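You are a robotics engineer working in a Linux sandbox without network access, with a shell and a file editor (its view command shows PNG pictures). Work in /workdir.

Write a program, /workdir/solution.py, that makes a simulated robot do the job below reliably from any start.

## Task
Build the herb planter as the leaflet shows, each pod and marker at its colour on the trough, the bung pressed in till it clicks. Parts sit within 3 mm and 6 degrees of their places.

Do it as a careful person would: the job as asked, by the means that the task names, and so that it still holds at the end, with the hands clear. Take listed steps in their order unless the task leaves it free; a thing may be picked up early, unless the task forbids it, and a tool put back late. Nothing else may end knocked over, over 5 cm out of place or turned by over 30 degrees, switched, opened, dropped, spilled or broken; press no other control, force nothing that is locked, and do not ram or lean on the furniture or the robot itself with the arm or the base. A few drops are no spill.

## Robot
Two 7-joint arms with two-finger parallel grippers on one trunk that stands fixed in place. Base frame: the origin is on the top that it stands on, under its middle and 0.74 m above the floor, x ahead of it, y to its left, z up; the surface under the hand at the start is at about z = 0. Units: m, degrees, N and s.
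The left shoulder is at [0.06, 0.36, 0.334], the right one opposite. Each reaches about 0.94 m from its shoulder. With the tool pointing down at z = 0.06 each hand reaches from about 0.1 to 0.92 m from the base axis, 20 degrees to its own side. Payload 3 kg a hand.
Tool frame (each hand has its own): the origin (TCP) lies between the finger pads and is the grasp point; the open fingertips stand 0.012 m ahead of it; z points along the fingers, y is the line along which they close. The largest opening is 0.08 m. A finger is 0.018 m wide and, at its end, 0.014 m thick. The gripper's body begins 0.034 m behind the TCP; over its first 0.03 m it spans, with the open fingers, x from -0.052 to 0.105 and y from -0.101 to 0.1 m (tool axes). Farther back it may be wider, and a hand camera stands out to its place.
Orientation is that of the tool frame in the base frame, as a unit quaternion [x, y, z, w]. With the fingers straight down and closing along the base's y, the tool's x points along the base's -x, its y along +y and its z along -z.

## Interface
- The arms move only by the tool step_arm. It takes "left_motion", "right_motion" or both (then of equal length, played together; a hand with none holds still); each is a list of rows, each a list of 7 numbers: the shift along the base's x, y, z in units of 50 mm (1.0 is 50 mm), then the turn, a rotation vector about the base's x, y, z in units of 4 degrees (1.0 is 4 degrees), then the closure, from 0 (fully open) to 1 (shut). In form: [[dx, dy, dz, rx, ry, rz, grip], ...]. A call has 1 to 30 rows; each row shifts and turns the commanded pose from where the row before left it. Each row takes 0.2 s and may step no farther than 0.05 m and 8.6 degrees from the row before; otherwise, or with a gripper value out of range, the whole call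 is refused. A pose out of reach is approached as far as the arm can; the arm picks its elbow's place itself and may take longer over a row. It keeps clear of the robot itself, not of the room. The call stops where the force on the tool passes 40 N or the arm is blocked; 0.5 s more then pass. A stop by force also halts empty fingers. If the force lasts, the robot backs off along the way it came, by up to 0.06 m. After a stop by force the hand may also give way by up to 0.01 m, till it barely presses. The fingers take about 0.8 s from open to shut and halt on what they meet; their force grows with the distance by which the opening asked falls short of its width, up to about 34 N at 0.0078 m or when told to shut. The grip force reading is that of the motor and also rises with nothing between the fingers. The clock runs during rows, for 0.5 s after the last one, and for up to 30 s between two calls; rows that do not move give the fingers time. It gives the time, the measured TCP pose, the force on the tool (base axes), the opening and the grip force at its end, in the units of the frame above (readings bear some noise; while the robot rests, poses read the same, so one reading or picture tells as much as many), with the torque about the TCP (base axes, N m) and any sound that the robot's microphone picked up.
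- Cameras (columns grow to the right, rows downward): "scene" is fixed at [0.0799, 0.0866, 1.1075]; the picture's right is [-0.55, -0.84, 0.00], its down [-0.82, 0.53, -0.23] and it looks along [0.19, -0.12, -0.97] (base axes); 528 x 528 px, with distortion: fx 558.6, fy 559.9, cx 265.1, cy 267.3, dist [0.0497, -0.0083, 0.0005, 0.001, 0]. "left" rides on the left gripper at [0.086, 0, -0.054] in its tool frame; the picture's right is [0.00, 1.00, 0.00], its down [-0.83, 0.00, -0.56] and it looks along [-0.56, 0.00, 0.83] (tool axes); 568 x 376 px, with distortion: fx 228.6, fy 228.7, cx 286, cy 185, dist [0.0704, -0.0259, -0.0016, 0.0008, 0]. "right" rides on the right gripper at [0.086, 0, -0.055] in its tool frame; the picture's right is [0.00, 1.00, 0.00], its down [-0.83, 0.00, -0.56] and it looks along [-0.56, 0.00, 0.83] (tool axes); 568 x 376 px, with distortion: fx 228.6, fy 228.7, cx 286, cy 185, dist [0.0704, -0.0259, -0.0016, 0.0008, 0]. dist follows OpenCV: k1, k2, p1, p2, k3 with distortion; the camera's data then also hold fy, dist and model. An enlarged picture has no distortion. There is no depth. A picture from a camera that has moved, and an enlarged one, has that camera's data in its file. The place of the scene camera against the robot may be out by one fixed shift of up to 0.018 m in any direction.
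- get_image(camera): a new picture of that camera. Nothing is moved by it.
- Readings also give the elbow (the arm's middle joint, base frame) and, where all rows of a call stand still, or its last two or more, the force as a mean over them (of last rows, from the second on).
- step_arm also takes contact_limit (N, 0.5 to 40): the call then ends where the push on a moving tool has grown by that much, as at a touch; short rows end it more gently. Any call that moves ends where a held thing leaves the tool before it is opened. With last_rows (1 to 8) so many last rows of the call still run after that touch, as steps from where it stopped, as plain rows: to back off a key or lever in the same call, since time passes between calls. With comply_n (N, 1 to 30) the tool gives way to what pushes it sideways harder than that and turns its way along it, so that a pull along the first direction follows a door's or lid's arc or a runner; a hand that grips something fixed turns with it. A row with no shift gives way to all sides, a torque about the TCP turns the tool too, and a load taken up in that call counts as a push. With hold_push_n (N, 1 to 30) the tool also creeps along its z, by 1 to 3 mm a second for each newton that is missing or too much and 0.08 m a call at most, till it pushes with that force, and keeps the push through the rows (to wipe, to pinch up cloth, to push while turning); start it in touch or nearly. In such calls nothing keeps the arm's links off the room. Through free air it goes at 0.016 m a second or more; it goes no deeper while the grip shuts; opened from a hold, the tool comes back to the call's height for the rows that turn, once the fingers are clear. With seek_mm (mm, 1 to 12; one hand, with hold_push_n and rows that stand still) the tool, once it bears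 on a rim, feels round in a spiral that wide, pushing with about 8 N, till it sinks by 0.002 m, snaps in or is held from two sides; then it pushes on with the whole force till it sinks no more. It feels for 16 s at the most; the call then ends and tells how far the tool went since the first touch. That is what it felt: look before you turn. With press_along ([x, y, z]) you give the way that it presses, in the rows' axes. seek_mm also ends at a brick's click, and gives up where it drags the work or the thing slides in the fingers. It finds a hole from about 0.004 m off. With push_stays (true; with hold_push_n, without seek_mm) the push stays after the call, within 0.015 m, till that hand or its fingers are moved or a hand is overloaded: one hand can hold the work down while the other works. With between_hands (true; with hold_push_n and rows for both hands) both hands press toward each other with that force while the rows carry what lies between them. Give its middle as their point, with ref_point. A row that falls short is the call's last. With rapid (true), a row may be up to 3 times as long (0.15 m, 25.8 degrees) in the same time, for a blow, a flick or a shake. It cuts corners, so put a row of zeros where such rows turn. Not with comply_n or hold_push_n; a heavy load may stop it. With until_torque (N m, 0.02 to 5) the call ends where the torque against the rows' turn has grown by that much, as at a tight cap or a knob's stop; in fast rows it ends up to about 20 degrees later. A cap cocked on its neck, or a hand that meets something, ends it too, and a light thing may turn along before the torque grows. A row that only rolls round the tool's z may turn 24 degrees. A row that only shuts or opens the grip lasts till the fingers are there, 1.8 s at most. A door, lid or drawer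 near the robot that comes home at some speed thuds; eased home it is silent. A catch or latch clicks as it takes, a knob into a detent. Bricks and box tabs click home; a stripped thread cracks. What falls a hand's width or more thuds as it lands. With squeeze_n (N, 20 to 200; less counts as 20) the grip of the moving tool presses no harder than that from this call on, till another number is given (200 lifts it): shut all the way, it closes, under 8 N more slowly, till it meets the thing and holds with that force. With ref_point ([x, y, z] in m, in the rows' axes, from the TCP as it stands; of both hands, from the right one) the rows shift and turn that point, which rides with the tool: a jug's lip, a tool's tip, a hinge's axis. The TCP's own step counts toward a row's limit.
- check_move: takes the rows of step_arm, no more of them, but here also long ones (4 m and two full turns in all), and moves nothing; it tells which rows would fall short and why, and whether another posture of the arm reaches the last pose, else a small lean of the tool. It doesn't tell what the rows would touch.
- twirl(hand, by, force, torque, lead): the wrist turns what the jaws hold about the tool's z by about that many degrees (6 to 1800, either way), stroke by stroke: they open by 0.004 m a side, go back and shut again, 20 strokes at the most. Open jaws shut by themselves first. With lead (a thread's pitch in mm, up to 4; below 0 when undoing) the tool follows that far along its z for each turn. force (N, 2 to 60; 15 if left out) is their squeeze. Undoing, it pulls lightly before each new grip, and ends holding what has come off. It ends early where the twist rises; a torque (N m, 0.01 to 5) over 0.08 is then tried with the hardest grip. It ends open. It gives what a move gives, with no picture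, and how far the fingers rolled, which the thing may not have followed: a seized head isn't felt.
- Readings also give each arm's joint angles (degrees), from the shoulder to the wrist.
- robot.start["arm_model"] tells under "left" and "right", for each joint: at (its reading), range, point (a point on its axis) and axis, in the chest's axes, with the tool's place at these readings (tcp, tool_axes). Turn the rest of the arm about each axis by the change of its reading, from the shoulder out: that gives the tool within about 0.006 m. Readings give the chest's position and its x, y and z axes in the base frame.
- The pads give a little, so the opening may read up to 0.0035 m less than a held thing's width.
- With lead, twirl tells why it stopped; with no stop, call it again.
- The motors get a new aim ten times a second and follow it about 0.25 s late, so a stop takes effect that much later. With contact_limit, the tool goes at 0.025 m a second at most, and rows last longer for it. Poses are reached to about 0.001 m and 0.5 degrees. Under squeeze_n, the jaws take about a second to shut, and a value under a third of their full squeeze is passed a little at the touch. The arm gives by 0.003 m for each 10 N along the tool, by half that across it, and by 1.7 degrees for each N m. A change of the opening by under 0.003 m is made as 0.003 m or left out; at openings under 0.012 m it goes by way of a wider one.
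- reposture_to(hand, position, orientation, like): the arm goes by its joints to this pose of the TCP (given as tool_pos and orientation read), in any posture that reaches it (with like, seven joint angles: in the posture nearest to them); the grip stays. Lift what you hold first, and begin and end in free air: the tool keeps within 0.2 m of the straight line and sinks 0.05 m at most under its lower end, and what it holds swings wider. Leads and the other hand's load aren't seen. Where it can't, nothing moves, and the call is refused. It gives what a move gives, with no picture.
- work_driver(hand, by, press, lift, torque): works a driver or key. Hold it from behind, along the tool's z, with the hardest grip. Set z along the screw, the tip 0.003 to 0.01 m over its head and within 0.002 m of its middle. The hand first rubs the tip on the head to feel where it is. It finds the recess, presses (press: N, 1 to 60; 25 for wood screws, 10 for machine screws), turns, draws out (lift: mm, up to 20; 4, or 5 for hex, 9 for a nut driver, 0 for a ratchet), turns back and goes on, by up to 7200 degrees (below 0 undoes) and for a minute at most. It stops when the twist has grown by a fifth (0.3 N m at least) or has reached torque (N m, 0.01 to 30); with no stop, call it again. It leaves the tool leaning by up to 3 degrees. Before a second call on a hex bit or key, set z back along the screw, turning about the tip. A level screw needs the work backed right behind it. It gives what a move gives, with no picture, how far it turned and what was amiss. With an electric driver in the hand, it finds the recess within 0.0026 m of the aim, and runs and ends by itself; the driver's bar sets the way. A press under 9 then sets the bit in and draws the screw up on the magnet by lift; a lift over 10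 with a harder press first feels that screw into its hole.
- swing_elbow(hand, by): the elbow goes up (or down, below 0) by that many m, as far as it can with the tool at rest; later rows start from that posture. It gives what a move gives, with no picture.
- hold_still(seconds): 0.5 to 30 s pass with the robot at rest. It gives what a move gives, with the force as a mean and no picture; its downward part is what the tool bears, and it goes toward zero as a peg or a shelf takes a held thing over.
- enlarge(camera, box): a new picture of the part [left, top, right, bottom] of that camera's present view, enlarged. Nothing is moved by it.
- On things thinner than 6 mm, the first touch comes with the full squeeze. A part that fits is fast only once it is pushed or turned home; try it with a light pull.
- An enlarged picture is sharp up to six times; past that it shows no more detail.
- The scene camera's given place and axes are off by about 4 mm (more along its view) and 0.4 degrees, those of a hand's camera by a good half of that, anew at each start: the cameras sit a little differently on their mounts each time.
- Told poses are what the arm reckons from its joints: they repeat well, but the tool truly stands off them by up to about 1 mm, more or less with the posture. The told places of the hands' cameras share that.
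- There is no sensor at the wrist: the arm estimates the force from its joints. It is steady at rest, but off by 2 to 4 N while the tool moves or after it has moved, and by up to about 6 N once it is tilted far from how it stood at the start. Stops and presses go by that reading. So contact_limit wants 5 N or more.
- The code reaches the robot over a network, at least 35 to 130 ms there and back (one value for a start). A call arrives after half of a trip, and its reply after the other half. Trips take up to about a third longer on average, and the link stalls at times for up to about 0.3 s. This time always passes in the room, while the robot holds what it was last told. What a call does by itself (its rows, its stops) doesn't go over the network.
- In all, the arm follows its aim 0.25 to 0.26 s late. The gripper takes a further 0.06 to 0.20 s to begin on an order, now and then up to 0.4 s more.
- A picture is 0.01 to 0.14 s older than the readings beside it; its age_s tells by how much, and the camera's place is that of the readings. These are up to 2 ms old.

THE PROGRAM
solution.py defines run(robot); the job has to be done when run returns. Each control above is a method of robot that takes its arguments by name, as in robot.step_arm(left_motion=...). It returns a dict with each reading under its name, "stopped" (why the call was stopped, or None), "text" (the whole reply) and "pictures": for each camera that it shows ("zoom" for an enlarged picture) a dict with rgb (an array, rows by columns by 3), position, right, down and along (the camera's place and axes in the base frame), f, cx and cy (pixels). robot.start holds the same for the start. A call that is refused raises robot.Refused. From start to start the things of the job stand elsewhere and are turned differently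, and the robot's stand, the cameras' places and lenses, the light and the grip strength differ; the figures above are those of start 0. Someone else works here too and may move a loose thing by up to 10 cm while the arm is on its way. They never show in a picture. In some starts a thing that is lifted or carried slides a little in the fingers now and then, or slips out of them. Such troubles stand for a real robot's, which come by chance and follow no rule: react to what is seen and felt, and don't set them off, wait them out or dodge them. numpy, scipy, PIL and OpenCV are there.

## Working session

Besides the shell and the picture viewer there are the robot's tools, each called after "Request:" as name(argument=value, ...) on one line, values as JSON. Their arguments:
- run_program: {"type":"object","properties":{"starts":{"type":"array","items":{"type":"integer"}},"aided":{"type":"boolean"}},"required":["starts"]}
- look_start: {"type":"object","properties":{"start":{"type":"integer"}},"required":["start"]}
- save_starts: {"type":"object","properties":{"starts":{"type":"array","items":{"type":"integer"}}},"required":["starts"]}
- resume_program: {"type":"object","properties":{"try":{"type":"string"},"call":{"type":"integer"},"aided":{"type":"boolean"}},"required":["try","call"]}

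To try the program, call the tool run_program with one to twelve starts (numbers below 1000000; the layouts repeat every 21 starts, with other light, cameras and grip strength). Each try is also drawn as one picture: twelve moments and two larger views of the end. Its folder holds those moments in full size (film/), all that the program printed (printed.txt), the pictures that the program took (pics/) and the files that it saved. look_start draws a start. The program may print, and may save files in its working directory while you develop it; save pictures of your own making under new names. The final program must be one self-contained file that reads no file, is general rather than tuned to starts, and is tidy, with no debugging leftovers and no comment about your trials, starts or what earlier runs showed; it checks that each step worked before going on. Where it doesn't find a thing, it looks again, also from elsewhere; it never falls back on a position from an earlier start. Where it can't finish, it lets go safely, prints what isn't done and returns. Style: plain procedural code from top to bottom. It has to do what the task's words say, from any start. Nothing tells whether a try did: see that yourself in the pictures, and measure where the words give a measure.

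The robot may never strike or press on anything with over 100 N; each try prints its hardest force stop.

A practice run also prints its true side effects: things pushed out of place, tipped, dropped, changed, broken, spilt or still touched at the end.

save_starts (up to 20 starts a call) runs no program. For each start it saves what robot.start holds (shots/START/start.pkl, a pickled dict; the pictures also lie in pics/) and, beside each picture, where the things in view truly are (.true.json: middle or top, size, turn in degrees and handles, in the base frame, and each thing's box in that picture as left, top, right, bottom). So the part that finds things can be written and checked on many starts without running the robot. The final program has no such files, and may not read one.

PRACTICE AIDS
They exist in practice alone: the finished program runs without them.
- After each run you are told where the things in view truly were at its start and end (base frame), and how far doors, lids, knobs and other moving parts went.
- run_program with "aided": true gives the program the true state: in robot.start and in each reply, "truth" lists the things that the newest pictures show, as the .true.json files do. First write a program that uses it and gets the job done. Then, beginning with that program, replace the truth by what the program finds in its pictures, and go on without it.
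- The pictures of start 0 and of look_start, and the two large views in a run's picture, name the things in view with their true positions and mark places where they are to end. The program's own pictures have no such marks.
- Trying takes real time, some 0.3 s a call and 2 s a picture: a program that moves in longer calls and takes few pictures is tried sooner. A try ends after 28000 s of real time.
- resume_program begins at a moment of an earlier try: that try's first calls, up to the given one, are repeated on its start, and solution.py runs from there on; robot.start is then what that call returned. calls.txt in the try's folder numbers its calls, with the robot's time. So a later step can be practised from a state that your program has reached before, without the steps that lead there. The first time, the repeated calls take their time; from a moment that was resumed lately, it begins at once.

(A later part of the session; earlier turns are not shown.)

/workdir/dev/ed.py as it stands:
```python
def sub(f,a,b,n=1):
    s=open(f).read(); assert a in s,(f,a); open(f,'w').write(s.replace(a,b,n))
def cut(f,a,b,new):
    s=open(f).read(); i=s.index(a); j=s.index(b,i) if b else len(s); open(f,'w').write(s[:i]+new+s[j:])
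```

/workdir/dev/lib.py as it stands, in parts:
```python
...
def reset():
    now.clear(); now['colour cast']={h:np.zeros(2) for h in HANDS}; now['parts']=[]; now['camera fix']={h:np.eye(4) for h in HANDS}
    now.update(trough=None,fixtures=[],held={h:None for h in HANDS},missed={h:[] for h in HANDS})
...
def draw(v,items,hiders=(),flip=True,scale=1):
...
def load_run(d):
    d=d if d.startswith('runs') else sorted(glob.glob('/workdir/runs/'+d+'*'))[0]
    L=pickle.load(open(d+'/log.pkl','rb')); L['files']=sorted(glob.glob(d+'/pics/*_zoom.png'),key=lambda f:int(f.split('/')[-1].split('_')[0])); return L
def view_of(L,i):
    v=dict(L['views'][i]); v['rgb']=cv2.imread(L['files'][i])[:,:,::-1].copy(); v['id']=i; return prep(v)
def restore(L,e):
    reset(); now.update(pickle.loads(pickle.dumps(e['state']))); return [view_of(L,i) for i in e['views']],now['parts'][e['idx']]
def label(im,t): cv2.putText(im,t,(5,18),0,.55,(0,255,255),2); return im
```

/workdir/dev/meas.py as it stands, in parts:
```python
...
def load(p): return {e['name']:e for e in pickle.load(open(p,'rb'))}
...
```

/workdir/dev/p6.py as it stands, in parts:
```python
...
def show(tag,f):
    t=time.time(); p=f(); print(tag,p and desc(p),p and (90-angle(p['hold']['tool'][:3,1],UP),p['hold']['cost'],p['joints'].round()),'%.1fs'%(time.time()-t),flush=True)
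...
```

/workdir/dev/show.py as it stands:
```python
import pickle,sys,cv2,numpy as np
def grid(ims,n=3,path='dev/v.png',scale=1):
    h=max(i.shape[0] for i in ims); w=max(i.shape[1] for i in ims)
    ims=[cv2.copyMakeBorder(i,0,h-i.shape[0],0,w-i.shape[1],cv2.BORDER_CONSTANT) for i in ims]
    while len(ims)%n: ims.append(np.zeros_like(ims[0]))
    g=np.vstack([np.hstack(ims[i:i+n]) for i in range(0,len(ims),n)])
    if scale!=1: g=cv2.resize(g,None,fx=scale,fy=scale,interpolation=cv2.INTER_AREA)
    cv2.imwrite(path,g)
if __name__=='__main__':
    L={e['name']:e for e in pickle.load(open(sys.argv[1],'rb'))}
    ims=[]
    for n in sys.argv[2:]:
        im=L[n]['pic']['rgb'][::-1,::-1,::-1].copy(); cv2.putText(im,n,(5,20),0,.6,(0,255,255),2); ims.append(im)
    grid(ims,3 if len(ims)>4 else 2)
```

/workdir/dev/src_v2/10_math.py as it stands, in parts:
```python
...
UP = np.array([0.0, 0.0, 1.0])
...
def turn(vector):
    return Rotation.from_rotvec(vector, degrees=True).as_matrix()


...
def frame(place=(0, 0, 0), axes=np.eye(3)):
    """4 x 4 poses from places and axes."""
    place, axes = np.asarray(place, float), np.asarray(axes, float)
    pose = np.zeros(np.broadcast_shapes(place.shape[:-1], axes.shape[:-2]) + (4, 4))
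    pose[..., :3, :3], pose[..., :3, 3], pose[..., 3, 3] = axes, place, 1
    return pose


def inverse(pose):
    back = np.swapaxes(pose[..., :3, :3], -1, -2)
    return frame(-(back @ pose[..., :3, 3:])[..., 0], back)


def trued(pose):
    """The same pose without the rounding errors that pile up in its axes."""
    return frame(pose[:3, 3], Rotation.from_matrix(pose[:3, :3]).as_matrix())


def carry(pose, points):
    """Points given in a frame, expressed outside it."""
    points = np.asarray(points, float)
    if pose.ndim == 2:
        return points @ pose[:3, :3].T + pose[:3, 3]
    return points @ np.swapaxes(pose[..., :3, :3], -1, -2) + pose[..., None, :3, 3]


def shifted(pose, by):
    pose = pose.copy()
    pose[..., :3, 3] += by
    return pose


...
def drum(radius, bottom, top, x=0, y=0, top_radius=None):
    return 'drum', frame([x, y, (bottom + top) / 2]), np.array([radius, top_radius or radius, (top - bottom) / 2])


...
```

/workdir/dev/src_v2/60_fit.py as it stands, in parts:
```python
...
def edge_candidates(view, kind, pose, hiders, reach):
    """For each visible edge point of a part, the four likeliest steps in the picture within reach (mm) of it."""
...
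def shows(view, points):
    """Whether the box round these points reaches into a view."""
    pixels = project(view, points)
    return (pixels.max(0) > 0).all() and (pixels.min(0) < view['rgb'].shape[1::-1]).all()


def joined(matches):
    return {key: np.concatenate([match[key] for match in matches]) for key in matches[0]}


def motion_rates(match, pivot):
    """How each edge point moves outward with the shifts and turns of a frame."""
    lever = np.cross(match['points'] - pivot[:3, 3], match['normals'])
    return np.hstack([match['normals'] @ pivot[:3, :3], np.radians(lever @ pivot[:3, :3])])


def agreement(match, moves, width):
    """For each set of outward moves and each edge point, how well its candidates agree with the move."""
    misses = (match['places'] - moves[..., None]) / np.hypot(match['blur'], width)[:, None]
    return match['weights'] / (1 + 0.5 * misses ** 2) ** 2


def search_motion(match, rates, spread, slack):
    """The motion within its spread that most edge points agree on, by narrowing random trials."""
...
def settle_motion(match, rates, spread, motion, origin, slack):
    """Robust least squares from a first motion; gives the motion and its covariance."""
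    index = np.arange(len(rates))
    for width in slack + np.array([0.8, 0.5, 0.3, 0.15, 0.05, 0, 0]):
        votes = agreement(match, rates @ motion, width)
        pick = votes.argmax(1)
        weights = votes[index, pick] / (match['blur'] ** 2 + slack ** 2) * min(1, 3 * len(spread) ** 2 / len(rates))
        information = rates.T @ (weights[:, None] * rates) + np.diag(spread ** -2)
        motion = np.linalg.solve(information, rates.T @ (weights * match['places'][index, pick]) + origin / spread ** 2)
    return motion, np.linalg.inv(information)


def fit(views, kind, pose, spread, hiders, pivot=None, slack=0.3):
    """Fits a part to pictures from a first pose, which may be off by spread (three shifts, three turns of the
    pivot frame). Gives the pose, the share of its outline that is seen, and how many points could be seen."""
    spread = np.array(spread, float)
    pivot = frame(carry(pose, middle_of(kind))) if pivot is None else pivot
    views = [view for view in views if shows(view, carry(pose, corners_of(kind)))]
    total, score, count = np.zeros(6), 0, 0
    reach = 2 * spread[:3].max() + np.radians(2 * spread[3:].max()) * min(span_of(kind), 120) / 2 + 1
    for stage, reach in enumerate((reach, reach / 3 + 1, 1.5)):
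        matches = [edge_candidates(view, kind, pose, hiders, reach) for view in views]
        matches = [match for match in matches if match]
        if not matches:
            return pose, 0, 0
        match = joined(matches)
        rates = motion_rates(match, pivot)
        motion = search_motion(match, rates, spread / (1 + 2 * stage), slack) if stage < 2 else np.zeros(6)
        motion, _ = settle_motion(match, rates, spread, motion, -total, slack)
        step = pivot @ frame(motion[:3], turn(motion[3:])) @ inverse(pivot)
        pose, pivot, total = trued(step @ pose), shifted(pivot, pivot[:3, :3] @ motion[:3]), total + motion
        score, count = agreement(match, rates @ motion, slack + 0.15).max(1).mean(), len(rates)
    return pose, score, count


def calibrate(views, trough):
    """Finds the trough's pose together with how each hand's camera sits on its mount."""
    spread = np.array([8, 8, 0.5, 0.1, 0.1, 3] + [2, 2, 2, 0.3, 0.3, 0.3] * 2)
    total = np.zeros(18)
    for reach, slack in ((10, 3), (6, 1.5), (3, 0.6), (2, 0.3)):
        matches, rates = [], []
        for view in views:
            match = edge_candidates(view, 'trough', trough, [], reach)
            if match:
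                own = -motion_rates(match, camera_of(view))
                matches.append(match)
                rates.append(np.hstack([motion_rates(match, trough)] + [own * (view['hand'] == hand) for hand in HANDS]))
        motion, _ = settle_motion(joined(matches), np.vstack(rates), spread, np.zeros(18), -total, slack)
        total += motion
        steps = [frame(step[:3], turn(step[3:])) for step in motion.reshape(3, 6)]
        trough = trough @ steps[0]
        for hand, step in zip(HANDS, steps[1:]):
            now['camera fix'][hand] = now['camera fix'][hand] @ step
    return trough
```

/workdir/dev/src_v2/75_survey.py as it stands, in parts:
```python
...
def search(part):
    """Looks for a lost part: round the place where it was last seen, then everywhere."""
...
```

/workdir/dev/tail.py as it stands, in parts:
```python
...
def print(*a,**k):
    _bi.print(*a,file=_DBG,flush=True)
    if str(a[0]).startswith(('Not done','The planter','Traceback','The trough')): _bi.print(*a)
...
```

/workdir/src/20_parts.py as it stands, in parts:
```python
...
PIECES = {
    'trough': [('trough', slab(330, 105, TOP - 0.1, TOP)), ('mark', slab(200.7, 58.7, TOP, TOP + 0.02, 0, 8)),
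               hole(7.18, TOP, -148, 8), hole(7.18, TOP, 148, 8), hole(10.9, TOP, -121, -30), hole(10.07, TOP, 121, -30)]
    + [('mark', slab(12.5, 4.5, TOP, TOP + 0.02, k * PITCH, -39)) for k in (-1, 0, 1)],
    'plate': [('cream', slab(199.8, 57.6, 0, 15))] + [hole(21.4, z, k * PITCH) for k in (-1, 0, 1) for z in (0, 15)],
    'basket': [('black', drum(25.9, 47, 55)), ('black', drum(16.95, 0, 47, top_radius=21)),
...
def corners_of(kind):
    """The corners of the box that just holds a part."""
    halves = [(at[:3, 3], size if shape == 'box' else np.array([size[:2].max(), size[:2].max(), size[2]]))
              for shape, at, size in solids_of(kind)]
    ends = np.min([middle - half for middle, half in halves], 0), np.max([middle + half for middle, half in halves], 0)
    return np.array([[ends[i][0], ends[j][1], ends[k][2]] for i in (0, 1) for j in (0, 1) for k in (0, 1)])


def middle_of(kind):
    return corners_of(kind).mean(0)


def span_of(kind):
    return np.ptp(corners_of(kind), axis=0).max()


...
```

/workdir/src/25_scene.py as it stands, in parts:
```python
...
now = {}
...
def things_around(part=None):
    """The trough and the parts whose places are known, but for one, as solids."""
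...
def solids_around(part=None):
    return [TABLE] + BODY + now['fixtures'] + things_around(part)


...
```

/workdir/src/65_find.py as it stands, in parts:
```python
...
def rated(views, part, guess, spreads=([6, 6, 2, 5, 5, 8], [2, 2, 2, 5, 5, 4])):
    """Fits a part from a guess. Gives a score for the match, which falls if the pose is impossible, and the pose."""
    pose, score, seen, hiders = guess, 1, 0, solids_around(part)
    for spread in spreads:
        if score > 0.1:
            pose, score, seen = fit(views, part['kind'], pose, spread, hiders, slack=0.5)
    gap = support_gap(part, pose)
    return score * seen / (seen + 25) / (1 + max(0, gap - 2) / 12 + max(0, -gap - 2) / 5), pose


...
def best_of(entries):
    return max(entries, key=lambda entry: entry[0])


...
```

View /workdir/dev/v.png

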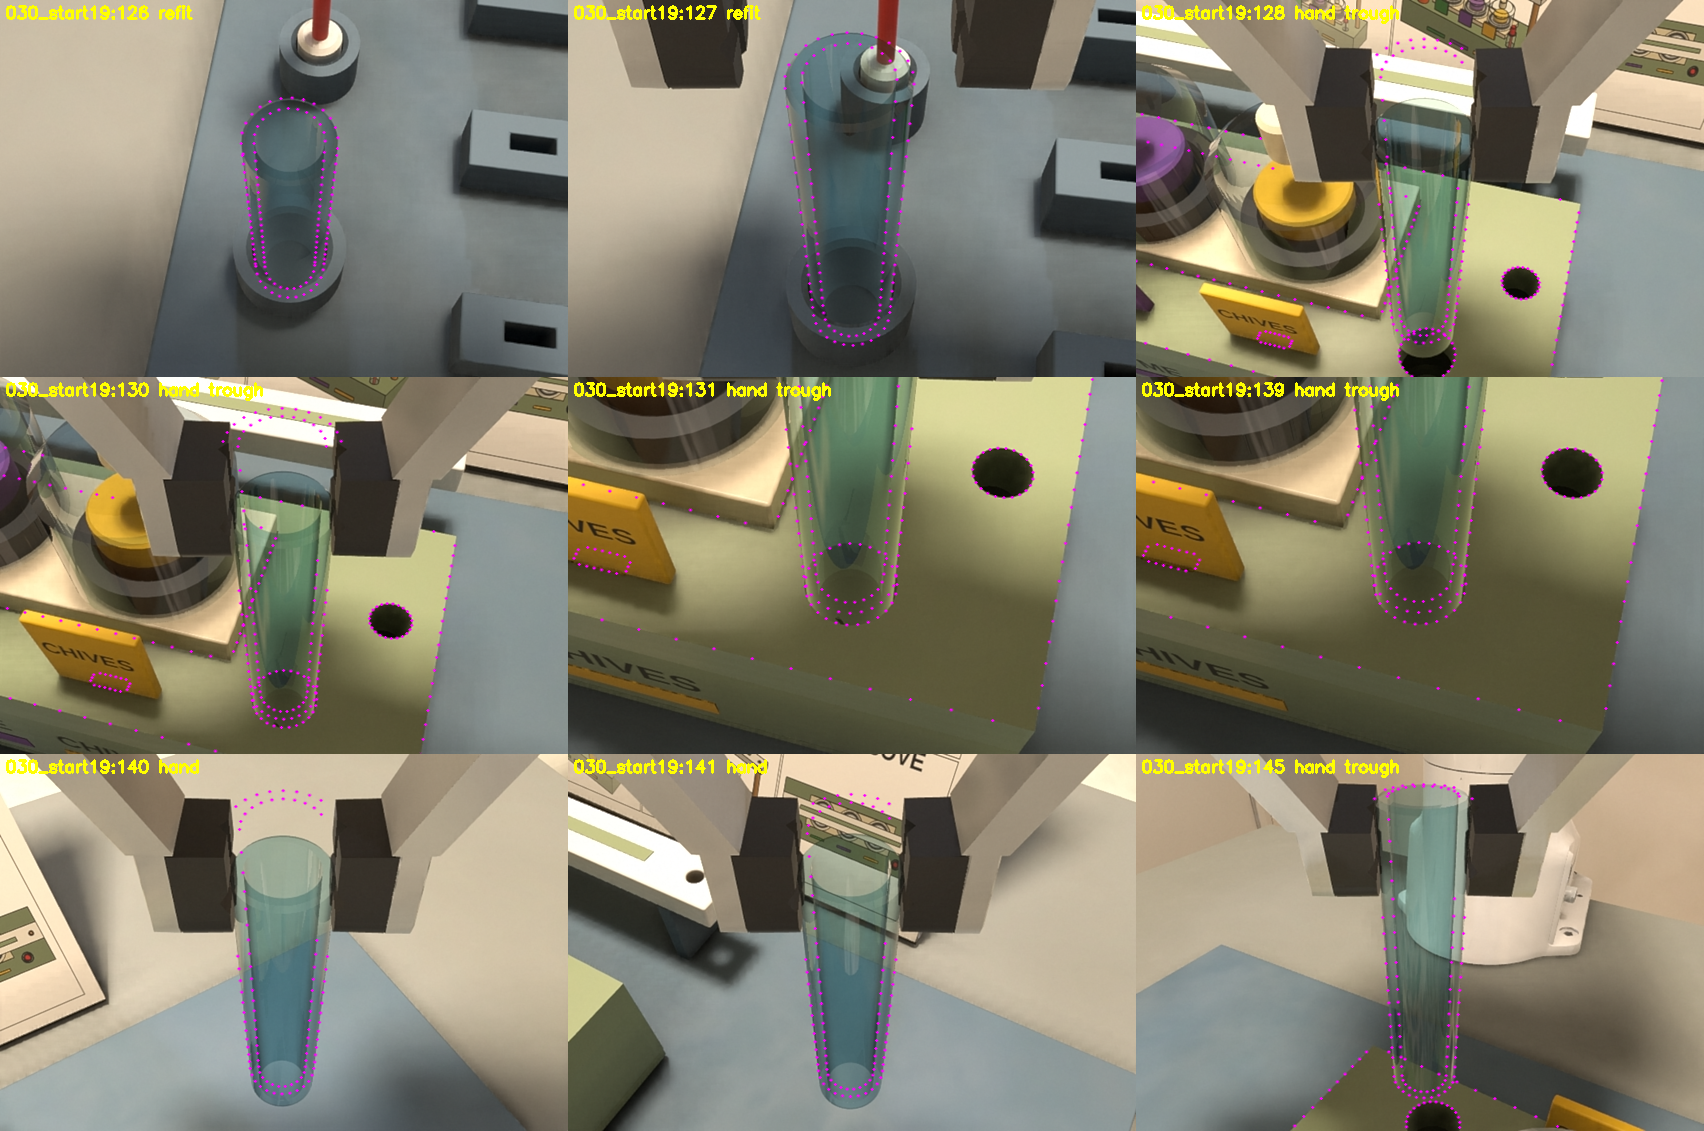

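```bash
cd /workdir && export OMP_NUM_THREADS=1 OPENBLAS_NUM_THREADS=1 && cat > dev/s1.py <<'E'
import re,glob,os
for d in sorted(glob.glob('runs/029*')+glob.glob('runs/030*')):
    f=d+'/debug.txt' if os.path.exists(d+'/debug.txt') else d+'/printed.txt'
    kind=''; 
    for l in open(f):
        m=re.search(r'== (.*?):',l)
        if m: kind=m.group(1)
        if 'in hand' in l:
            v=[float(x) for x in re.findall(r'-?\d+\.\d*',l.split('in hand')[1])]
            if max(map(abs,v[1:7]))>2.5 or v[0]<0.4: print(d[5:],kind,l.strip()[:130])
        if 'sink left' in l:
            v=float(re.search(r'left (\S+)',l).group(1))
            if 2.5<v and kind not in('bung','plate'): print(d[5:],kind,l.strip()[:130])
E
python3 dev/s1.py | awk '{k=$1" "$2; c[k]++; if(c[k]<=3) print}' | head -70
```

```text
029_start11 dome [ 507  95]    in hand 0.43 bottom [-1.8   1.85 -3.19] top [ 2.74 -0.88 -1.21] turn [-2.08 -5.33 -2.59]
029_start11 dome [ 512  95]    sink left 11.0 F [-1.  -1.8  0.7] off [0.33 0.38] at [65.49  8.41 91.99] open 15.1
029_start11 green marker [ 549 102]    sink left 15.4 F [-0.9 -0.8  1.6] off [-0.05  0.61] at [-66.61 -39.05  71.42] open 33.9
029_start11 green marker [ 552 102]    sink left 15.3 F [-1.8 -0.7  1. ] off [0.1 0.1] at [-66.63 -38.86  71.32] open 33.9
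029_start11 green marker [ 558 102]    sink left 4.5 F [-1.9 -1.2  0.1] off [-0.1  0.1] at [-65.86 -36.77  60.52] open 33.9
029_start12 green marker [ 616 102]    sink left 14.6 F [3.4 0.5 0.5] off [0.56 0.58] at [-66.51 -38.43  70.6 ] open 33.9
029_start12 green marker [ 620 102]    sink left 5.1 F [0.2 2.  0.6] off [-0.3 -0.4] at [-66.   -38.76  61.1 ] open 33.9
029_start12 bung [ 788 124]    in hand 0.49 bottom [ 6.61  1.42 -3.92] top [ 4.44  1.36 -7.4 ] turn [ -0.23 -11.2    0.31]
029_start12 bung [ 792 125]    in hand 0.55 bottom [-5.89 -0.61  5.43] top [-5.53  0.4   6.07] turn [-0.67  2.   -2.77]
029_start12 float [ 982 149]    in hand 0.35 bottom [ 0.47  0.27 -0.9 ] top [-0.48  0.28 -1.02] turn [0.01 0.55 0.01]
029_start12 bar [1097 172]    in hand 0.34 bottom [-0.41  0.46 -0.28] top [-0.4   0.46 -0.28] turn [ 0.   -0.04  0.06]
029_start12 bar [1100 173]    in hand 0.34 bottom [0.04 0.04 0.02] top [0.03 0.04 0.02] turn [-0.03  0.04 -0.02]
029_start12 bar [1103 173]    sink left 9.6 F [ 0.1 -2.2 -2.4] off [ 0.52 -0.14] at [  0.13   8.55 185.52] open 31.6
029_start3 yellow marker [ 593 108]    sink left 14.6 F [-1.7 -0.9 -0.3] off [-0.29  0.17] at [ 65.85 -39.34  70.57] open 33.8
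029_start3 yellow marker [ 597 108]    sink left 14.1 F [-1.4 -0.9 -0.5] off [ 0.1 -0.1] at [ 65.85 -39.46  70.08] open 33.8
029_start3 bung [ 659 113]    in hand 0.51 bottom [-5.41  0.11  0.78] top [-3.56  0.03  2.42] turn [0.17 6.76 0.13]
029_start3 bung [ 679 114]    in hand 0.53 bottom [-8.89  0.04  6.73] top [-8.13 -0.08  7.3 ] turn [0.24 2.59 0.21]
029_start3 bung [ 770 123]    in hand 0.50 bottom [-1.17 -0.08  3.58] top [-4.79  0.5   8.46] turn [ 0.36 16.68 -1.72]
029_start3 float [ 932 148]    in hand 0.31 bottom [ 0.36  0.53 -0.48] top [-0.44  0.42 -0.59] turn [-0.06  0.46 -0.  ]
029_start3 float [ 936 150]    in hand 0.34 bottom [-0.54  0.02  0.56] top [ 0.14 -0.17  0.65] turn [-0.11 -0.39 -0.02]
029_start3 float [ 937 152]    in hand 0.35 bottom [-0.03 -0.06  0.  ] top [0.   0.01 0.01] turn [ 0.04 -0.02  0.01]
029_start3 bar [1053 171]    in hand 0.31 bottom [-0.87  0.67  0.07] top [-0.87  0.67  0.07] turn [ 0.01  0.01 -0.18]
029_start3 bar [1055 172]    in hand 0.32 bottom [0.1  0.   0.08] top [ 0.09 -0.    0.08] turn [-0.01  0.08 -0.  ]
029_start6 dome [ 419  79]    in hand 0.52 bottom [-3.73  0.11 -0.2 ] top [ 0.63  0.27 -0.  ] turn [ 0.17 -4.72 -0.02]
029_start6 green marker [ 563 106]    sink left 15.9 F [0.2 0.8 1.2] off [ 0.08 -0.38] at [-65.69 -38.94  71.86] open 34.0
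029_start6 green marker [ 566 106]    sink left 15.8 F [0.  0.1 0.5] off [0.  0.2] at [-65.5  -38.74  71.76] open 34.0
029_start6 green marker [ 571 106]    sink left 6.7 F [-0.7  0.5 -0.4] off [-0.1 -0.1] at [-65.74 -37.67  62.64] open 34.0
029_start6 yellow marker [ 734 130]    in hand 0.29 bottom [-2.24 -0.25 -0.42] top [ 0.31 -0.04  0.06] turn [ 0.13 -3.24  0.71]
029_start6 float [ 948 157]    in hand 0.27 bottom [ 0.55 -0.13 -0.22] top [-0.07  0.06 -0.38] turn [0.1  0.37 0.03]
029_start6 float [ 951 159]    in hand 0.28 bottom [-0.23 -0.02  0.07] top [-0.16 -0.09  0.09] turn [-0.04 -0.04 -0.01]
029_start6 bar [1079 178]    in hand 0.32 bottom [-0.4  -0.21 -0.34] top [-0.36 -0.23 -0.34] turn [-0.07 -0.19  0.14]
029_start6 bar [1081 179]    in hand 0.31 bottom [ 0.02 -0.03 -0.  ] top [ 0.02 -0.02 -0.  ] turn [ 0.04 -0.    0.01]
029_start8 basket [ 183  36]    in hand 0.39 bottom [ 0.17 -0.01 -0.11] top [ 0.05  0.03 -0.11] turn [ 0.04  0.12 -0.  ]
029_start8 dome [ 430  78]    sink left 3.9 F [-0.8  0.8  0.7] off [0.55 0.19] at [-0.15  8.59 84.92] open 15.0
029_start8 dome [ 434  78]    sink left 3.4 F [-0.1 -0.2  1. ] off [0.1 0.1] at [-0.74  8.96 84.41] open 15.0
029_start8 green marker [ 562  96]    sink left 14.9 F [0.5 1.3 0.8] off [0.66 0.28] at [-66.29 -38.37  70.92] open 34.0
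029_start8 green marker [ 565  96]    sink left 14.8 F [-0.1 -0.5  0.3] off [ 0.1 -0.1] at [-66.29 -38.47  70.82] open 34.0
029_start8 yellow marker [ 643 114]    sink left 15.4 F [-0.7  1.   0.5] off [-0.17  0.95] at [ 65.02 -39.19  71.42] open 34.0
029_start8 yellow marker [ 647 114]    sink left 15.4 F [-0.5  1.2 -0.2] off [ 0.  -0.1] at [ 65.05 -39.02  71.44] open 34.0
029_start8 bung [ 746 123]    in hand 0.62 bottom [-1.86 -0.36  2.43] top [-2.33 -0.01  2.71] turn [ 0.63  1.48 -0.81]
029_start8 float [ 856 136]    in hand 0.30 bottom [-0.18 -0.01 -0.15] top [-0.15  0.07 -0.15] turn [ 0.05 -0.01  0.01]
029_start8 float [ 859 138]    in hand 0.32 bottom [-0.01  0.07  0.  ] top [-0.04 -0.03 -0.  ] turn [-0.05  0.02 -0.01]
029_start8 bar [1011 163]    in hand 0.31 bottom [-0.4  -0.1   0.18] top [-0.39 -0.11  0.18] turn [-0.05 -0.05  0.08]
029_start8 bar [1014 164]    in hand 0.32 bottom [ 0.03 -0.02  0.11] top [ 0.03 -0.01  0.11] turn [0.06 0.03 0.01]
030_start10 dome [ 385  69]    in hand 0.39 bottom [-0.51 -0.74  0.27] top [-0.6  -0.36  0.27] turn [ 0.41  0.09 -0.  ]
030_start10 dome [ 388  71]    in hand 0.39 bottom [-1.38 -0.18  0.6 ] top [-0.49 -0.07  0.6 ] turn [ 0.12 -0.95 -0.01]
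030_start10 dome [ 390  73]    in hand 0.38 bottom [ 0.52 -0.23 -0.08] top [ 0.04  0.05 -0.08] turn [0.3  0.52 0.  ]
030_start10 purple marker [ 558 103]    sink left 16.1 F [0.6 0.2 0.5] off [-0.28 -0.53] at [  0.33 -39.6   72.15] open 33.4
030_start10 bung [ 648 117]    in hand 0.38 bottom [ 0.43 -0.02 -0.23] top [ 0.27 -0.06 -0.23] turn [-0.1   0.45  0.  ]
030_start10 bung [ 650 119]    in hand 0.39 bottom [-0.01  0.04 -0.01] top [-0.02  0.15 -0.01] turn [ 0.3   0.04 -0.  ]
030_start10 float [ 761 130]    in hand 0.36 bottom [-0.63 -0.1  -0.22] top [-0.31 -0.27 -0.17] turn [-0.09 -0.19 -0.02]
030_start10 float [ 764 132]    in hand 0.33 bottom [-0.    0.02  0.11] top [-0.13  0.11  0.09] turn [0.05 0.08 0.01]
030_start10 bar [ 873 151]    in hand 0.33 bottom [-0.59 -0.66  0.11] top [-0.59 -0.65  0.11] turn [ 0.04 -0.    0.24]
030_start10 bar [ 875 152]    in hand 0.34 bottom [-0.04  0.03  0.1 ] top [-0.06  0.03  0.1 ] turn [-0.01  0.09 -0.01]
030_start13 green marker [ 529 100]    sink left 15.2 F [1.8 0.7 0.1] off [-0.   -0.49] at [-65.59 -39.04  71.18] open 33.9
030_start13 bung [ 669 119]    in hand 0.34 bottom [-0.26  0.11  0.11] top [-0.11 -0.05  0.11] turn [-0.44 -0.43 -0.  ]
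030_start13 bung [ 672 121]    in hand 0.37 bottom [ 0.25  0.04 -0.29] top [ 0.29  0.22 -0.29] turn [ 0.51 -0.12  0.  ]
030_start13 bung [ 674 123]    in hand 0.38 bottom [-0.05  0.02  0.15] top [-0.04 -0.03  0.15] turn [-0.13 -0.02 -0.  ]
030_start13 float [ 775 134]    in hand 0.37 bottom [-0.07  0.61 -0.58] top [-0.08 -0.18 -0.57] turn [-0.45  0.01  0.06]
030_start13 float [ 788 136]    sink left 3.5 F [ 4.8 -0.2  2.4] off [0.22 0.24] at [120.85 -29.64  21.53] open 12.5
030_start13 bar [ 901 155]    in hand 0.29 bottom [-0.94 -1.13  0.02] top [-0.93 -1.15  0.02] turn [-0.07 -0.03  0.62]
030_start13 bar [ 904 156]    in hand 0.31 bottom [ 0.05  0.   -0.05] top [ 0.05  0.01 -0.05] turn [ 0.03 -0.01 -0.  ]
030_start15 basket [ 314  67]    in hand 0.63 bottom [-0.03  0.34  3.93] top [0.43 0.33 3.81] turn [-0.01 -0.49 -0.01]
030_start15 dome [ 483  95]    in hand 0.53 bottom [-0.45  0.68  3.48] top [-1.16  0.36  3.39] turn [-0.34  0.77 -0.04]
030_start15 tube [ 974 171]    in hand 0.64 bottom [14.76 -0.57 -5.85] top [-10.54   0.16   1.99] turn [ 0.47 18.15 -0.16]
030_start15 tube [ 985 171]    sink left 83.7 F [0.4 0.2 0.9] off [ 0.1 -0.4] at [123.1  -44.47  86.38] open 18.2
030_start16 dome [ 456  85]    in hand 0.51 bottom [-1.17  0.48  4.25] top [-1.31  0.43  4.2 ] turn [-0.05  0.16 -0.  ]
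030_start16 dome [ 459  87]    in hand 0.56 bottom [-4.78  0.05 -6.71] top [ 4.81  0.05 -1.59] turn [ -0.06 -11.77   0.11]
030_start16 dome [ 471  93]    sink left 19.1 F [0.6 1.2 0.3] off [-0.07  0.2 ] at [ 65.68   7.89 100.13] open 14.8
030_start18 green marker [ 532  96]    in hand 0.27 bottom [-0.42 -0.04  0.55] top [-1.21  0.05  0.45] turn [0.08 1.   0.23]
```

```bash
cd /workdir && cp -r src dev/src_v3 && cat > dev/e1.py <<'E'
exec(open('dev/ed.py').read())
# ---- fit
cut('src/60_fit.py','def fit(views','def calibrate','''def matches_in(views, kind, pose, hiders, reach):
    return list(filter(None, (edge_candidates(view, kind, pose, hiders, reach) for view in views)))


def fit_once(views, kind, pose, spread, hiders, pivot, slack):
    total, score, count = np.zeros(6), 0, 0
    reach = 2 * spread[:3].max() + np.radians(2 * spread[3:].max()) * min(span_of(kind), 120) / 2 + 1
    for stage, reach in enumerate((reach, reach / 3 + 1, 1.5)):
        matches = matches_in(views, kind, pose, hiders, reach)
        if not matches:
            return 0, pose, 0
        match = joined(matches)
        rates = motion_rates(match, pivot)
        motion = search_motion(match, rates, spread / (1 + 2 * stage), slack) if stage < 2 else np.zeros(6)
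        motion = settle_motion(match, rates, spread, motion, -total, slack)
        step = pivot @ frame(motion[:3], turn(motion[3:])) @ inverse(pivot)
        pose, pivot, total = trued(step @ pose), shifted(pivot, pivot[:3, :3] @ motion[:3]), total + motion
        score, count = agreement(match, rates @ motion, slack + 0.15).max(1).mean(), len(rates)
    return score, pose, count


def fit(views, kind, pose, spreads, hiders, pivot=None, slack=0.3):
    """Fits a part to pictures from a first pose, once for each spread by which that may be off (three shifts, three
    turns of the pivot frame). Gives the share of its outline that is found, the pose, and how many points could show."""
    views = [view for view in views if shows(view, carry(pose, corners_of(kind)))]
    score, count = 1, 0
    for spread in np.array(spreads, float):
        if score > 0.1:
            about = frame(carry(pose, middle_of(kind))) if pivot is None else pivot
            score, pose, count = fit_once(views, kind, pose, spread, hiders, about, slack)
    return score, pose, count


def own_evidence(views, kind, pose, rival, hiders):
    """How well the views show those edges of a part in a pose that would lie elsewhere in a rival pose."""
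    matches = matches_in(views, kind, pose, hiders, 1.5)
    if not matches:
        return 0
    match = joined(matches)
    moves = ((carry(rival @ inverse(pose), match['points']) - match['points']) * match['normals']).sum(1)
    votes = agreement(match, 0 * moves, 0.3).max(1)[np.abs(moves) > 0.8]
    return votes.sum() / (len(votes) + 8)


def outdoes(views, kind, rival, expected, hiders):
    """Whether the pictures speak clearly for a rival pose of a part rather than for the expected one."""
    evidence = own_evidence(views, kind, expected, rival, hiders)
    return own_evidence(views, kind, rival, expected, hiders) > max(1.35 * evidence, evidence + 0.15)


''')
sub('src/60_fit.py','first motion; gives the motion and its covariance."""','first motion."""')
sub('src/60_fit.py','return motion, np.linalg.inv(information)','return motion')
sub('src/60_fit.py','motion, _ = settle_motion(joined','motion = settle_motion(joined')
sub('src/65_find.py','''    pose, score, seen, hiders = guess, 1, 0, solids_around(part)
    for spread in spreads:
        if score > 0.1:
            pose, score, seen = fit(views, part['kind'], pose, spread, hiders, slack=0.5)
''','''    score, pose, seen = fit(views, part['kind'], guess, spreads, solids_around(part), slack=0.5)
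''')
E
python3 dev/e1.py && cat > dev/s2.py <<'E'
exec(open('/workdir/dev/lib.py').read())
import os
out=[]
for d in sys.argv[1:]:
    L=load_run(d); key=None
    for e in L['fits']:
        if e['tag']!='hand': continue
        views,part=restore(L,e); kind=part['kind']; tool=views[0]['tool']
        k=(e['idx'],part['width'],part['shifts'] if 'shifts' in part else 0)
        if k!=key: key=k; gripped=e['prior']
        hid=things_around(part); g=tool@gripped
        t0=time.process_time()
        kept=fit(views,kind,g,[[0.8,0.6,0.8,0.6,0.5,0.6]],hid,tool,0.15)
        sl=best_of([fit(views,kind,shifted(g,-UP*dr),[[4,1,5,2,10,3],[1.5,0.6,1.5,1,3,1]],hid,tool,0.15) for dr in (0,6,12)])
        a=own_evidence(views,kind,kept[1],sl[1],hid); b=own_evidence(views,kind,sl[1],kept[1],hid)
        B=np.array([[0,0,0.],[0,0,corners_of(kind)[-1,2]]]); D=(carry(sl[1],B)-carry(kept[1],B))@tool[:3,:3]
        slid=b>max(1.35*a,a+.15)
        out.append((d,e['views'],kind,kept,sl,a,b,slid))
        if slid or b>a+.08: print(d[5:],[v+1 for v in e['views']],kind,'%.2f %.2f n%d | %.2f %.2f'%(kept[0],sl[0],kept[2],a,b),'SLID' if slid else '',D[0].round(1),D[1].round(1),flush=True)
        if slid: gripped=inverse(tool)@sl[1]
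pickle.dump(out,open('/workdir/dev/s2_%s.pkl'%os.path.basename(sys.argv[1]),'wb'))
print(time.process_time(),len(out))
E
export OMP_NUM_THREADS=1 OPENBLAS_NUM_THREADS=1; (python3 dev/s2.py runs/030_start1[035] runs/030_start2 runs/029_start1* runs/029_start3 > dev/o1.txt 2>&1 &  python3 dev/s2.py runs/030_start1[689] runs/030_start20 runs/030_start7 runs/029_start[68] > dev/o2.txt 2>&1; wait); cat dev/o1.txt dev/o2.txt
```

```text
030_start10 [72, 73] dome 0.38 0.44 n124 | 0.20 0.29  [-3.1  0.7 -0.6] [ 1.1 -0.2 -0.4]
030_start10 [74, 75] dome 0.38 0.45 n124 | 0.27 0.36  [-3.2  0.2  0.4] [-0.2  0.   0.5]
030_start10 [129, 130] float 0.36 0.36 n142 | 0.05 0.19  [-1.2  0.1  3.1] [-5.4  0.1  2.7]
030_start13 [133, 134] float 0.37 0.40 n140 | 0.03 0.31 SLID [ 0.5 -0.   1.4] [-5.  -0.1  2.2]
030_start15 [96, 97] dome 0.46 0.51 n140 | 0.16 0.28  [-1.4 -0.7 -0.3] [0.5 0.2 0. ]
030_start15 [166, 167] tube 0.42 0.60 n146 | 0.30 0.48 SLID [15.1  1.2  9.8] [-1.7 -0.6 13.8]
030_start15 [170, 171] tube 0.62 0.73 n146 | 0.42 0.55  [ 7.5 -0.6 -4.2] [-3.7  0.2  0.8]
029_start11 [41] basket 0.59 0.61 n62 | 0.01 0.14  [ 0.6  0.2 -0.4] [-0.5 -0.5  1.1]
029_start11 [88, 89] dome 0.48 0.43 n122 | 0.09 0.30 SLID [-0.2 -1.2  0.1] [-0.1  0.8  0.1]
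029_start11 [90, 91] dome 0.46 0.49 n131 | 0.18 0.32  [ 0.7 -0.6  0.4] [-0.4  0.1  0.1]
029_start11 [127] green marker 0.63 0.72 n80 | 0.02 0.48 SLID [-0.5 -0.   1.1] [-0.4  0.  -1.1]
029_start11 [141] green marker 0.62 0.69 n80 | 0.02 0.41 SLID [-0.5 -0.   1.1] [-0.4  0.1 -1.2]
029_start12 [124] bung 0.26 0.34 n68 | 0.19 0.29  [-0.8  1.1  5.7] [-3.9  1.6 -0.1]
029_start12 [125] bung 0.27 0.40 n68 | 0.14 0.23  [0.1 0.4 1.9] [-1.7  1.2 -0.9]
029_start12 [126] bung 0.19 0.31 n69 | 0.17 0.27  [ 5.   1.6 -4.5] [ 3.1  1.7 -7.5]
029_start12 [148, 149] float 0.35 0.37 n146 | 0.04 0.20 SLID [-1.2 -0.   3. ] [-5.1  0.2  2.5]
029_start3 [68, 69] dome 0.48 0.48 n126 | 0.05 0.14  [-0.8 -0.6  0.9] [-1.1  0.   0.9]
029_start3 [119] bung 0.27 0.41 n102 | 0.25 0.36  [ 0.3 -0.6  1.8] [-1.6 -1.  -0.3]
029_start3 [122, 123] bung 0.19 0.44 n107 | 0.18 0.40 SLID [-4.4 -0.   2.7] [ 4.7  0.3 -2.6]
88.244012243 289
030_start16 [90, 91] dome 0.25 0.46 n134 | 0.11 0.56 SLID [-1.1 -0.1  3.4] [-1.3  0.   3.3]
030_start19 [19, 20] plate 0.12 0.69 n177 | 0.10 0.66 SLID [ 0.9 -0.7  5.3] [ 1.1 -0.5  5.3]
030_start19 [68, 69] dome 0.35 0.42 n110 | 0.21 0.31  [-4.5  0.6  0.1] [0.3 0.1 0.3]
030_start19 [72, 73] dome 0.40 0.49 n126 | 0.21 0.31  [-2.4  0.8 -0.7] [ 1.1 -0.1 -0.5]
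030_start19 [79, 80] dome 0.37 0.44 n134 | 0.13 0.28  [-3.  -0.4 -0.6] [0.8 0.1 0. ]
030_start19 [128, 129] tube 0.54 0.64 n160 | 0.28 0.44 SLID [-1.4  0.1 11.1] [-2.6  0.1 10.9]
030_start19 [136, 137] tube 0.63 0.64 n172 | 0.26 0.36  [ 0.9  0.  -1.6] [ 0.  -0.  -1.7]
030_start19 [145, 146] tube 0.35 0.47 n133 | 0.30 0.43  [17.8 -1.1 -6.6] [ 3.2  0.5 -6.8]
030_start19 [152, 153] float 0.38 0.39 n144 | 0.11 0.24  [ 0.5 -0.   0.3] [-2.2  0.1 -0.1]
030_start20 [113, 114] yellow marker 0.24 0.79 n106 | 0.04 0.74 SLID [ 7.4 -1.1  0.7] [ 1.8  0.2 -1.2]
030_start20 [137, 138] float 0.31 0.32 n142 | 0.03 0.16  [-1.7  0.1  4. ] [-6.3 -0.1  3.5]
030_start7 [56] basket 0.28 0.84 n36 | 0.10 0.61 SLID [-8.1  0.8  3.9] [-8.4 -0.3  3.5]
029_start6 [78, 79] dome 0.45 0.52 n125 | 0.28 0.40  [-3.8  0.3 -0.1] [0.6 0.1 0.1]
029_start6 [87, 88] dome 0.41 0.41 n127 | 0.15 0.39 SLID [-0.9 -0.9  1.1] [-1.2  0.2  1. ]
029_start8 [122, 123] bung 0.22 0.26 n94 | 0.13 0.23  [ 6.6  0.4 -8. ] [ 6.8 -0.2 -5.1]
029_start8 [124, 125] bung 0.19 0.33 n188 | 0.18 0.32  [-10.1   0.1  17.3] [-1.7  0.2  0.6]
029_start8 [135, 136] float 0.30 0.32 n144 | 0.03 0.20 SLID [-1.2  0.   3.2] [-5.5 -0.2  2.7]
83.154319643 269
```

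```bash
cd /workdir && export OMP_NUM_THREADS=1 OPENBLAS_NUM_THREADS=1 && cat > dev/s3.py <<'E'
exec(open('/workdir/dev/lib.py').read())
O=[o for f in glob.glob('dev/s2_*.pkl') for o in pickle.load(open(f,'rb'))]
ims=[]
for a in sys.argv[1:]:
    r,i=a.split(':'); i=int(i)-1; L=load_run('runs/'+r)
    o=[o for o in O if o[0]=='runs/'+r and i in o[1]][0]
    reset(); now.update(L['world']); v=view_of(L,i)
    ims+= [label(draw(v,[(o[2],o[k][1])]),a+' %d'%k) for k in (3,4)]
grid(ims,4)
E
python3 dev/s3.py 030_start13:133 029_start8:135 030_start10:72 030_start19:68 029_start6:78 029_start11:88
```

```text
(no output)
```

View /workdir/dev/v.png

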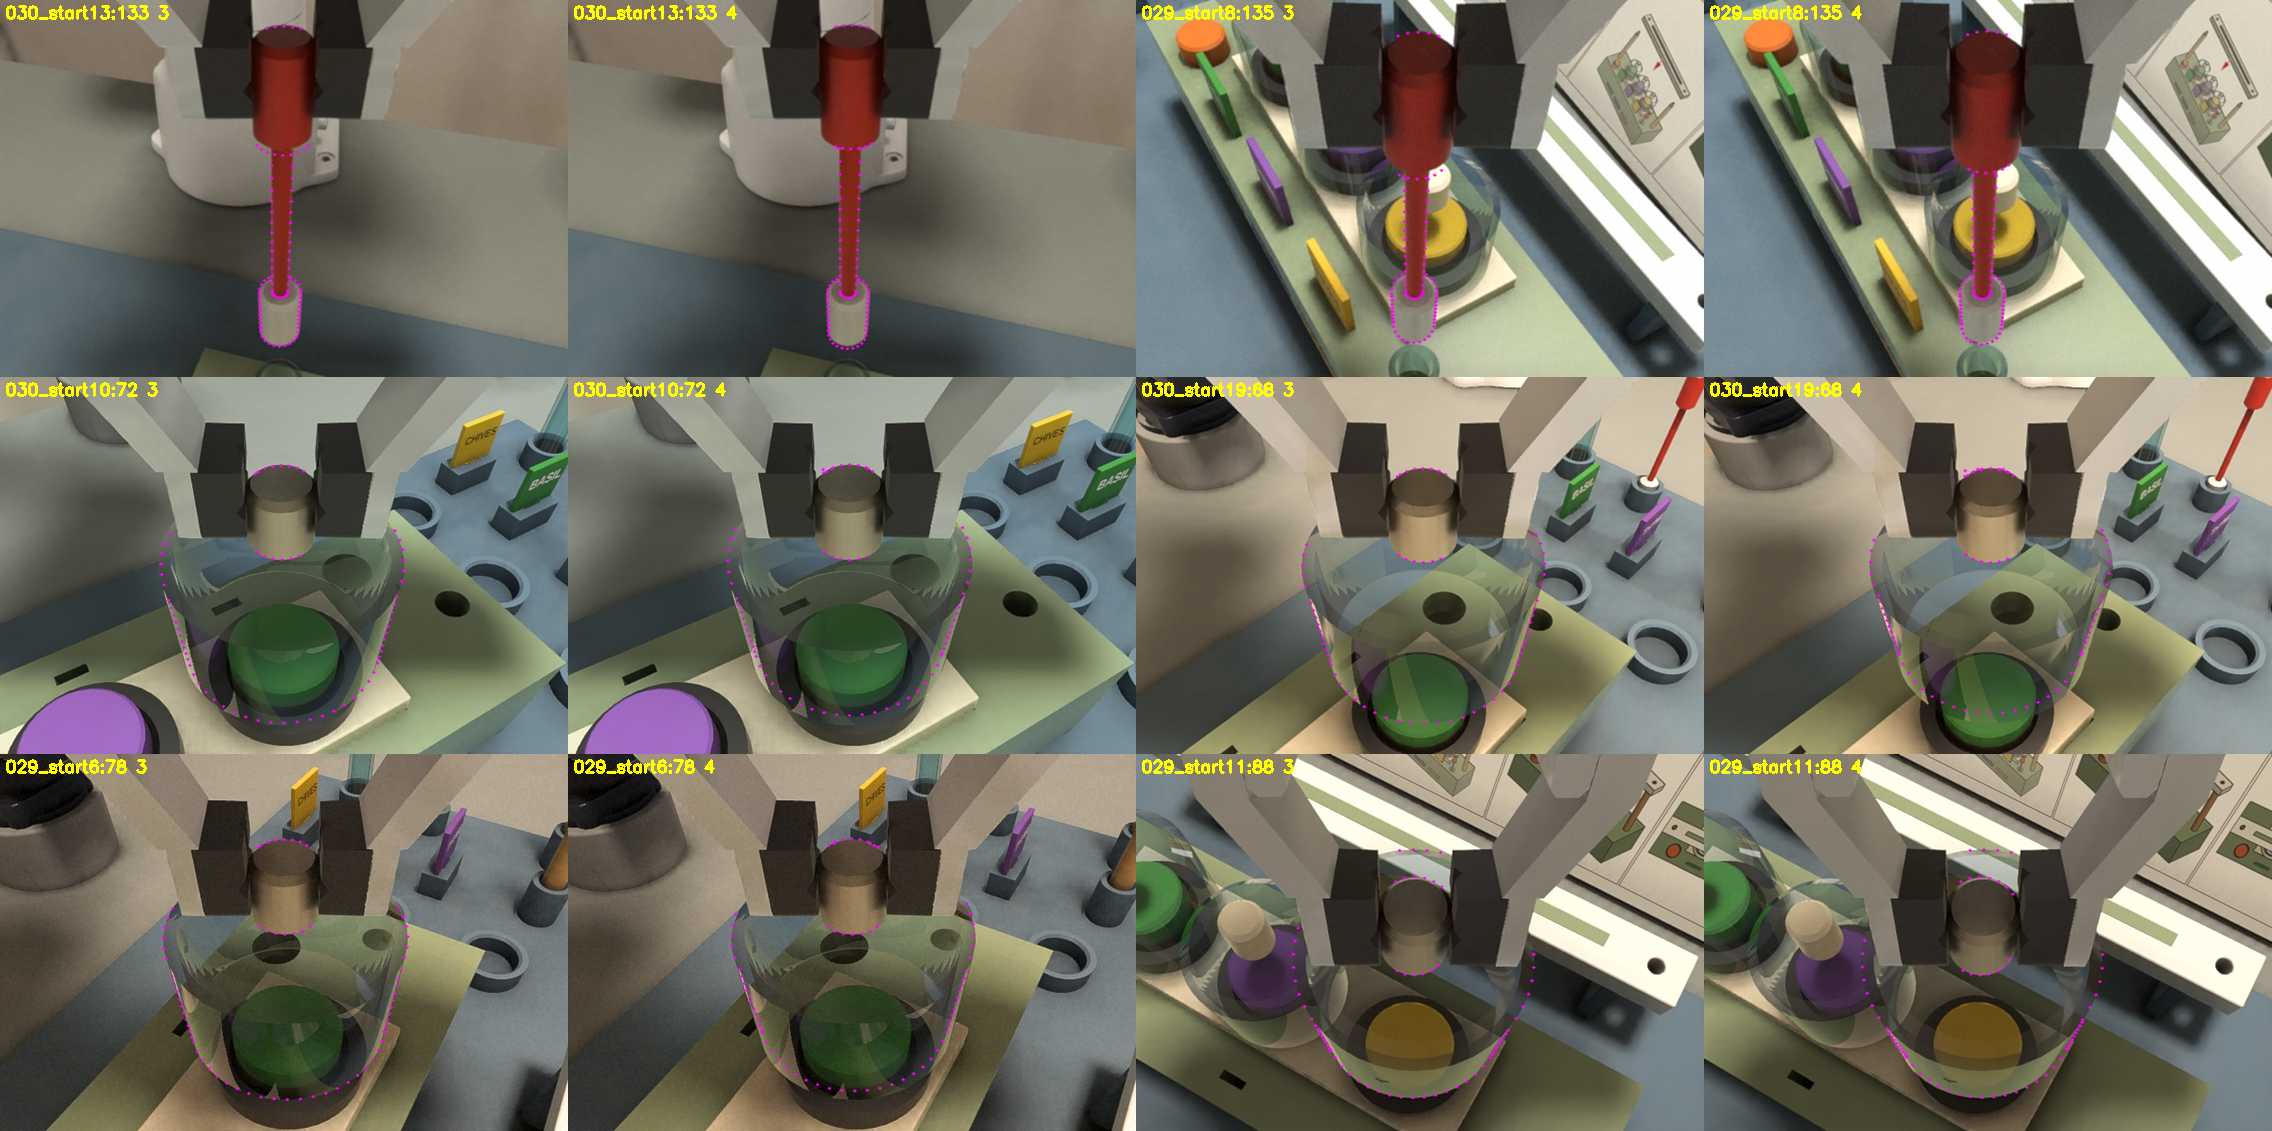

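```bash
cd /workdir && export OMP_NUM_THREADS=1 OPENBLAS_NUM_THREADS=1 && cat > dev/s4.py <<'E'
exec(open('/workdir/dev/lib.py').read())
D=[]
for d in ['runs/030_start10','runs/030_start13','runs/030_start19','runs/030_start20','runs/029_start8','runs/029_start3','runs/029_start6','runs/029_start12']:
    L=load_run(d)
    for e in L['fits']:
        if e['kind']=='float' and e['tag'] in('hand','refit'):
            views,part=restore(L,e); D.append((dict(now),views,e['pose'] if e['tag']=='hand' else e['result'][1],solids_around(part)))
def score(p):
    a,b,c,r1,r2,r3,h,ch,top=p
    PIECES['float']=[('red',drum(r1,a+ch,top)),('red',drum(r1-ch,a,a+ch,top_radius=r1)),('red',drum(r2,h,a)),('white',drum(r3,b,h-c)),('white',drum(r3,h-c,h,top_radius=r3-c)),('white',drum(r3-b,0,b,top_radius=r3))]
    s=[]
    for st,views,pose,hid in D[::2]:
        now.update(st); s.append(fit(views,'float',pose,[[.8,.6,.8,.5,.5,.5]],hid,None,.15)[0])
    return np.mean(s)
p=np.array([78,1,1,6.25,2.5,6.5,22,1,100.]); best=score(p); print(len(D),best)
for st in (1,.5):
  for k,dl in enumerate([1.5,.8,.8,.2,.2,.2,1,.8,1]):
    for sg in (1,-1):
        q=p.copy(); q[k]+=sg*dl*st
        if q.min()<.15: continue
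        s=score(q)
        if s>best: best,p=s,q; print(round(best,3),p); break
E
python3 dev/s4.py
```

```text
36 0.3923049934273161
0.4 [ 78.     1.     0.2    6.25   2.5    6.5   22.     1.   100.  ]
0.402 [ 78.     1.     0.2    6.25   2.5    6.7   22.     1.   100.  ]
0.413 [ 78.     1.     0.2    6.25   2.5    6.7   22.     1.8  100.  ]
0.418 [ 78.     1.     0.2    6.35   2.5    6.7   22.     1.8  100.  ]
0.433 [ 78.     1.     0.2    6.35   2.4    6.7   22.     1.8  100.  ]
0.435 [ 78.     1.     0.2    6.35   2.4    6.7   22.     2.2  100.  ]
```

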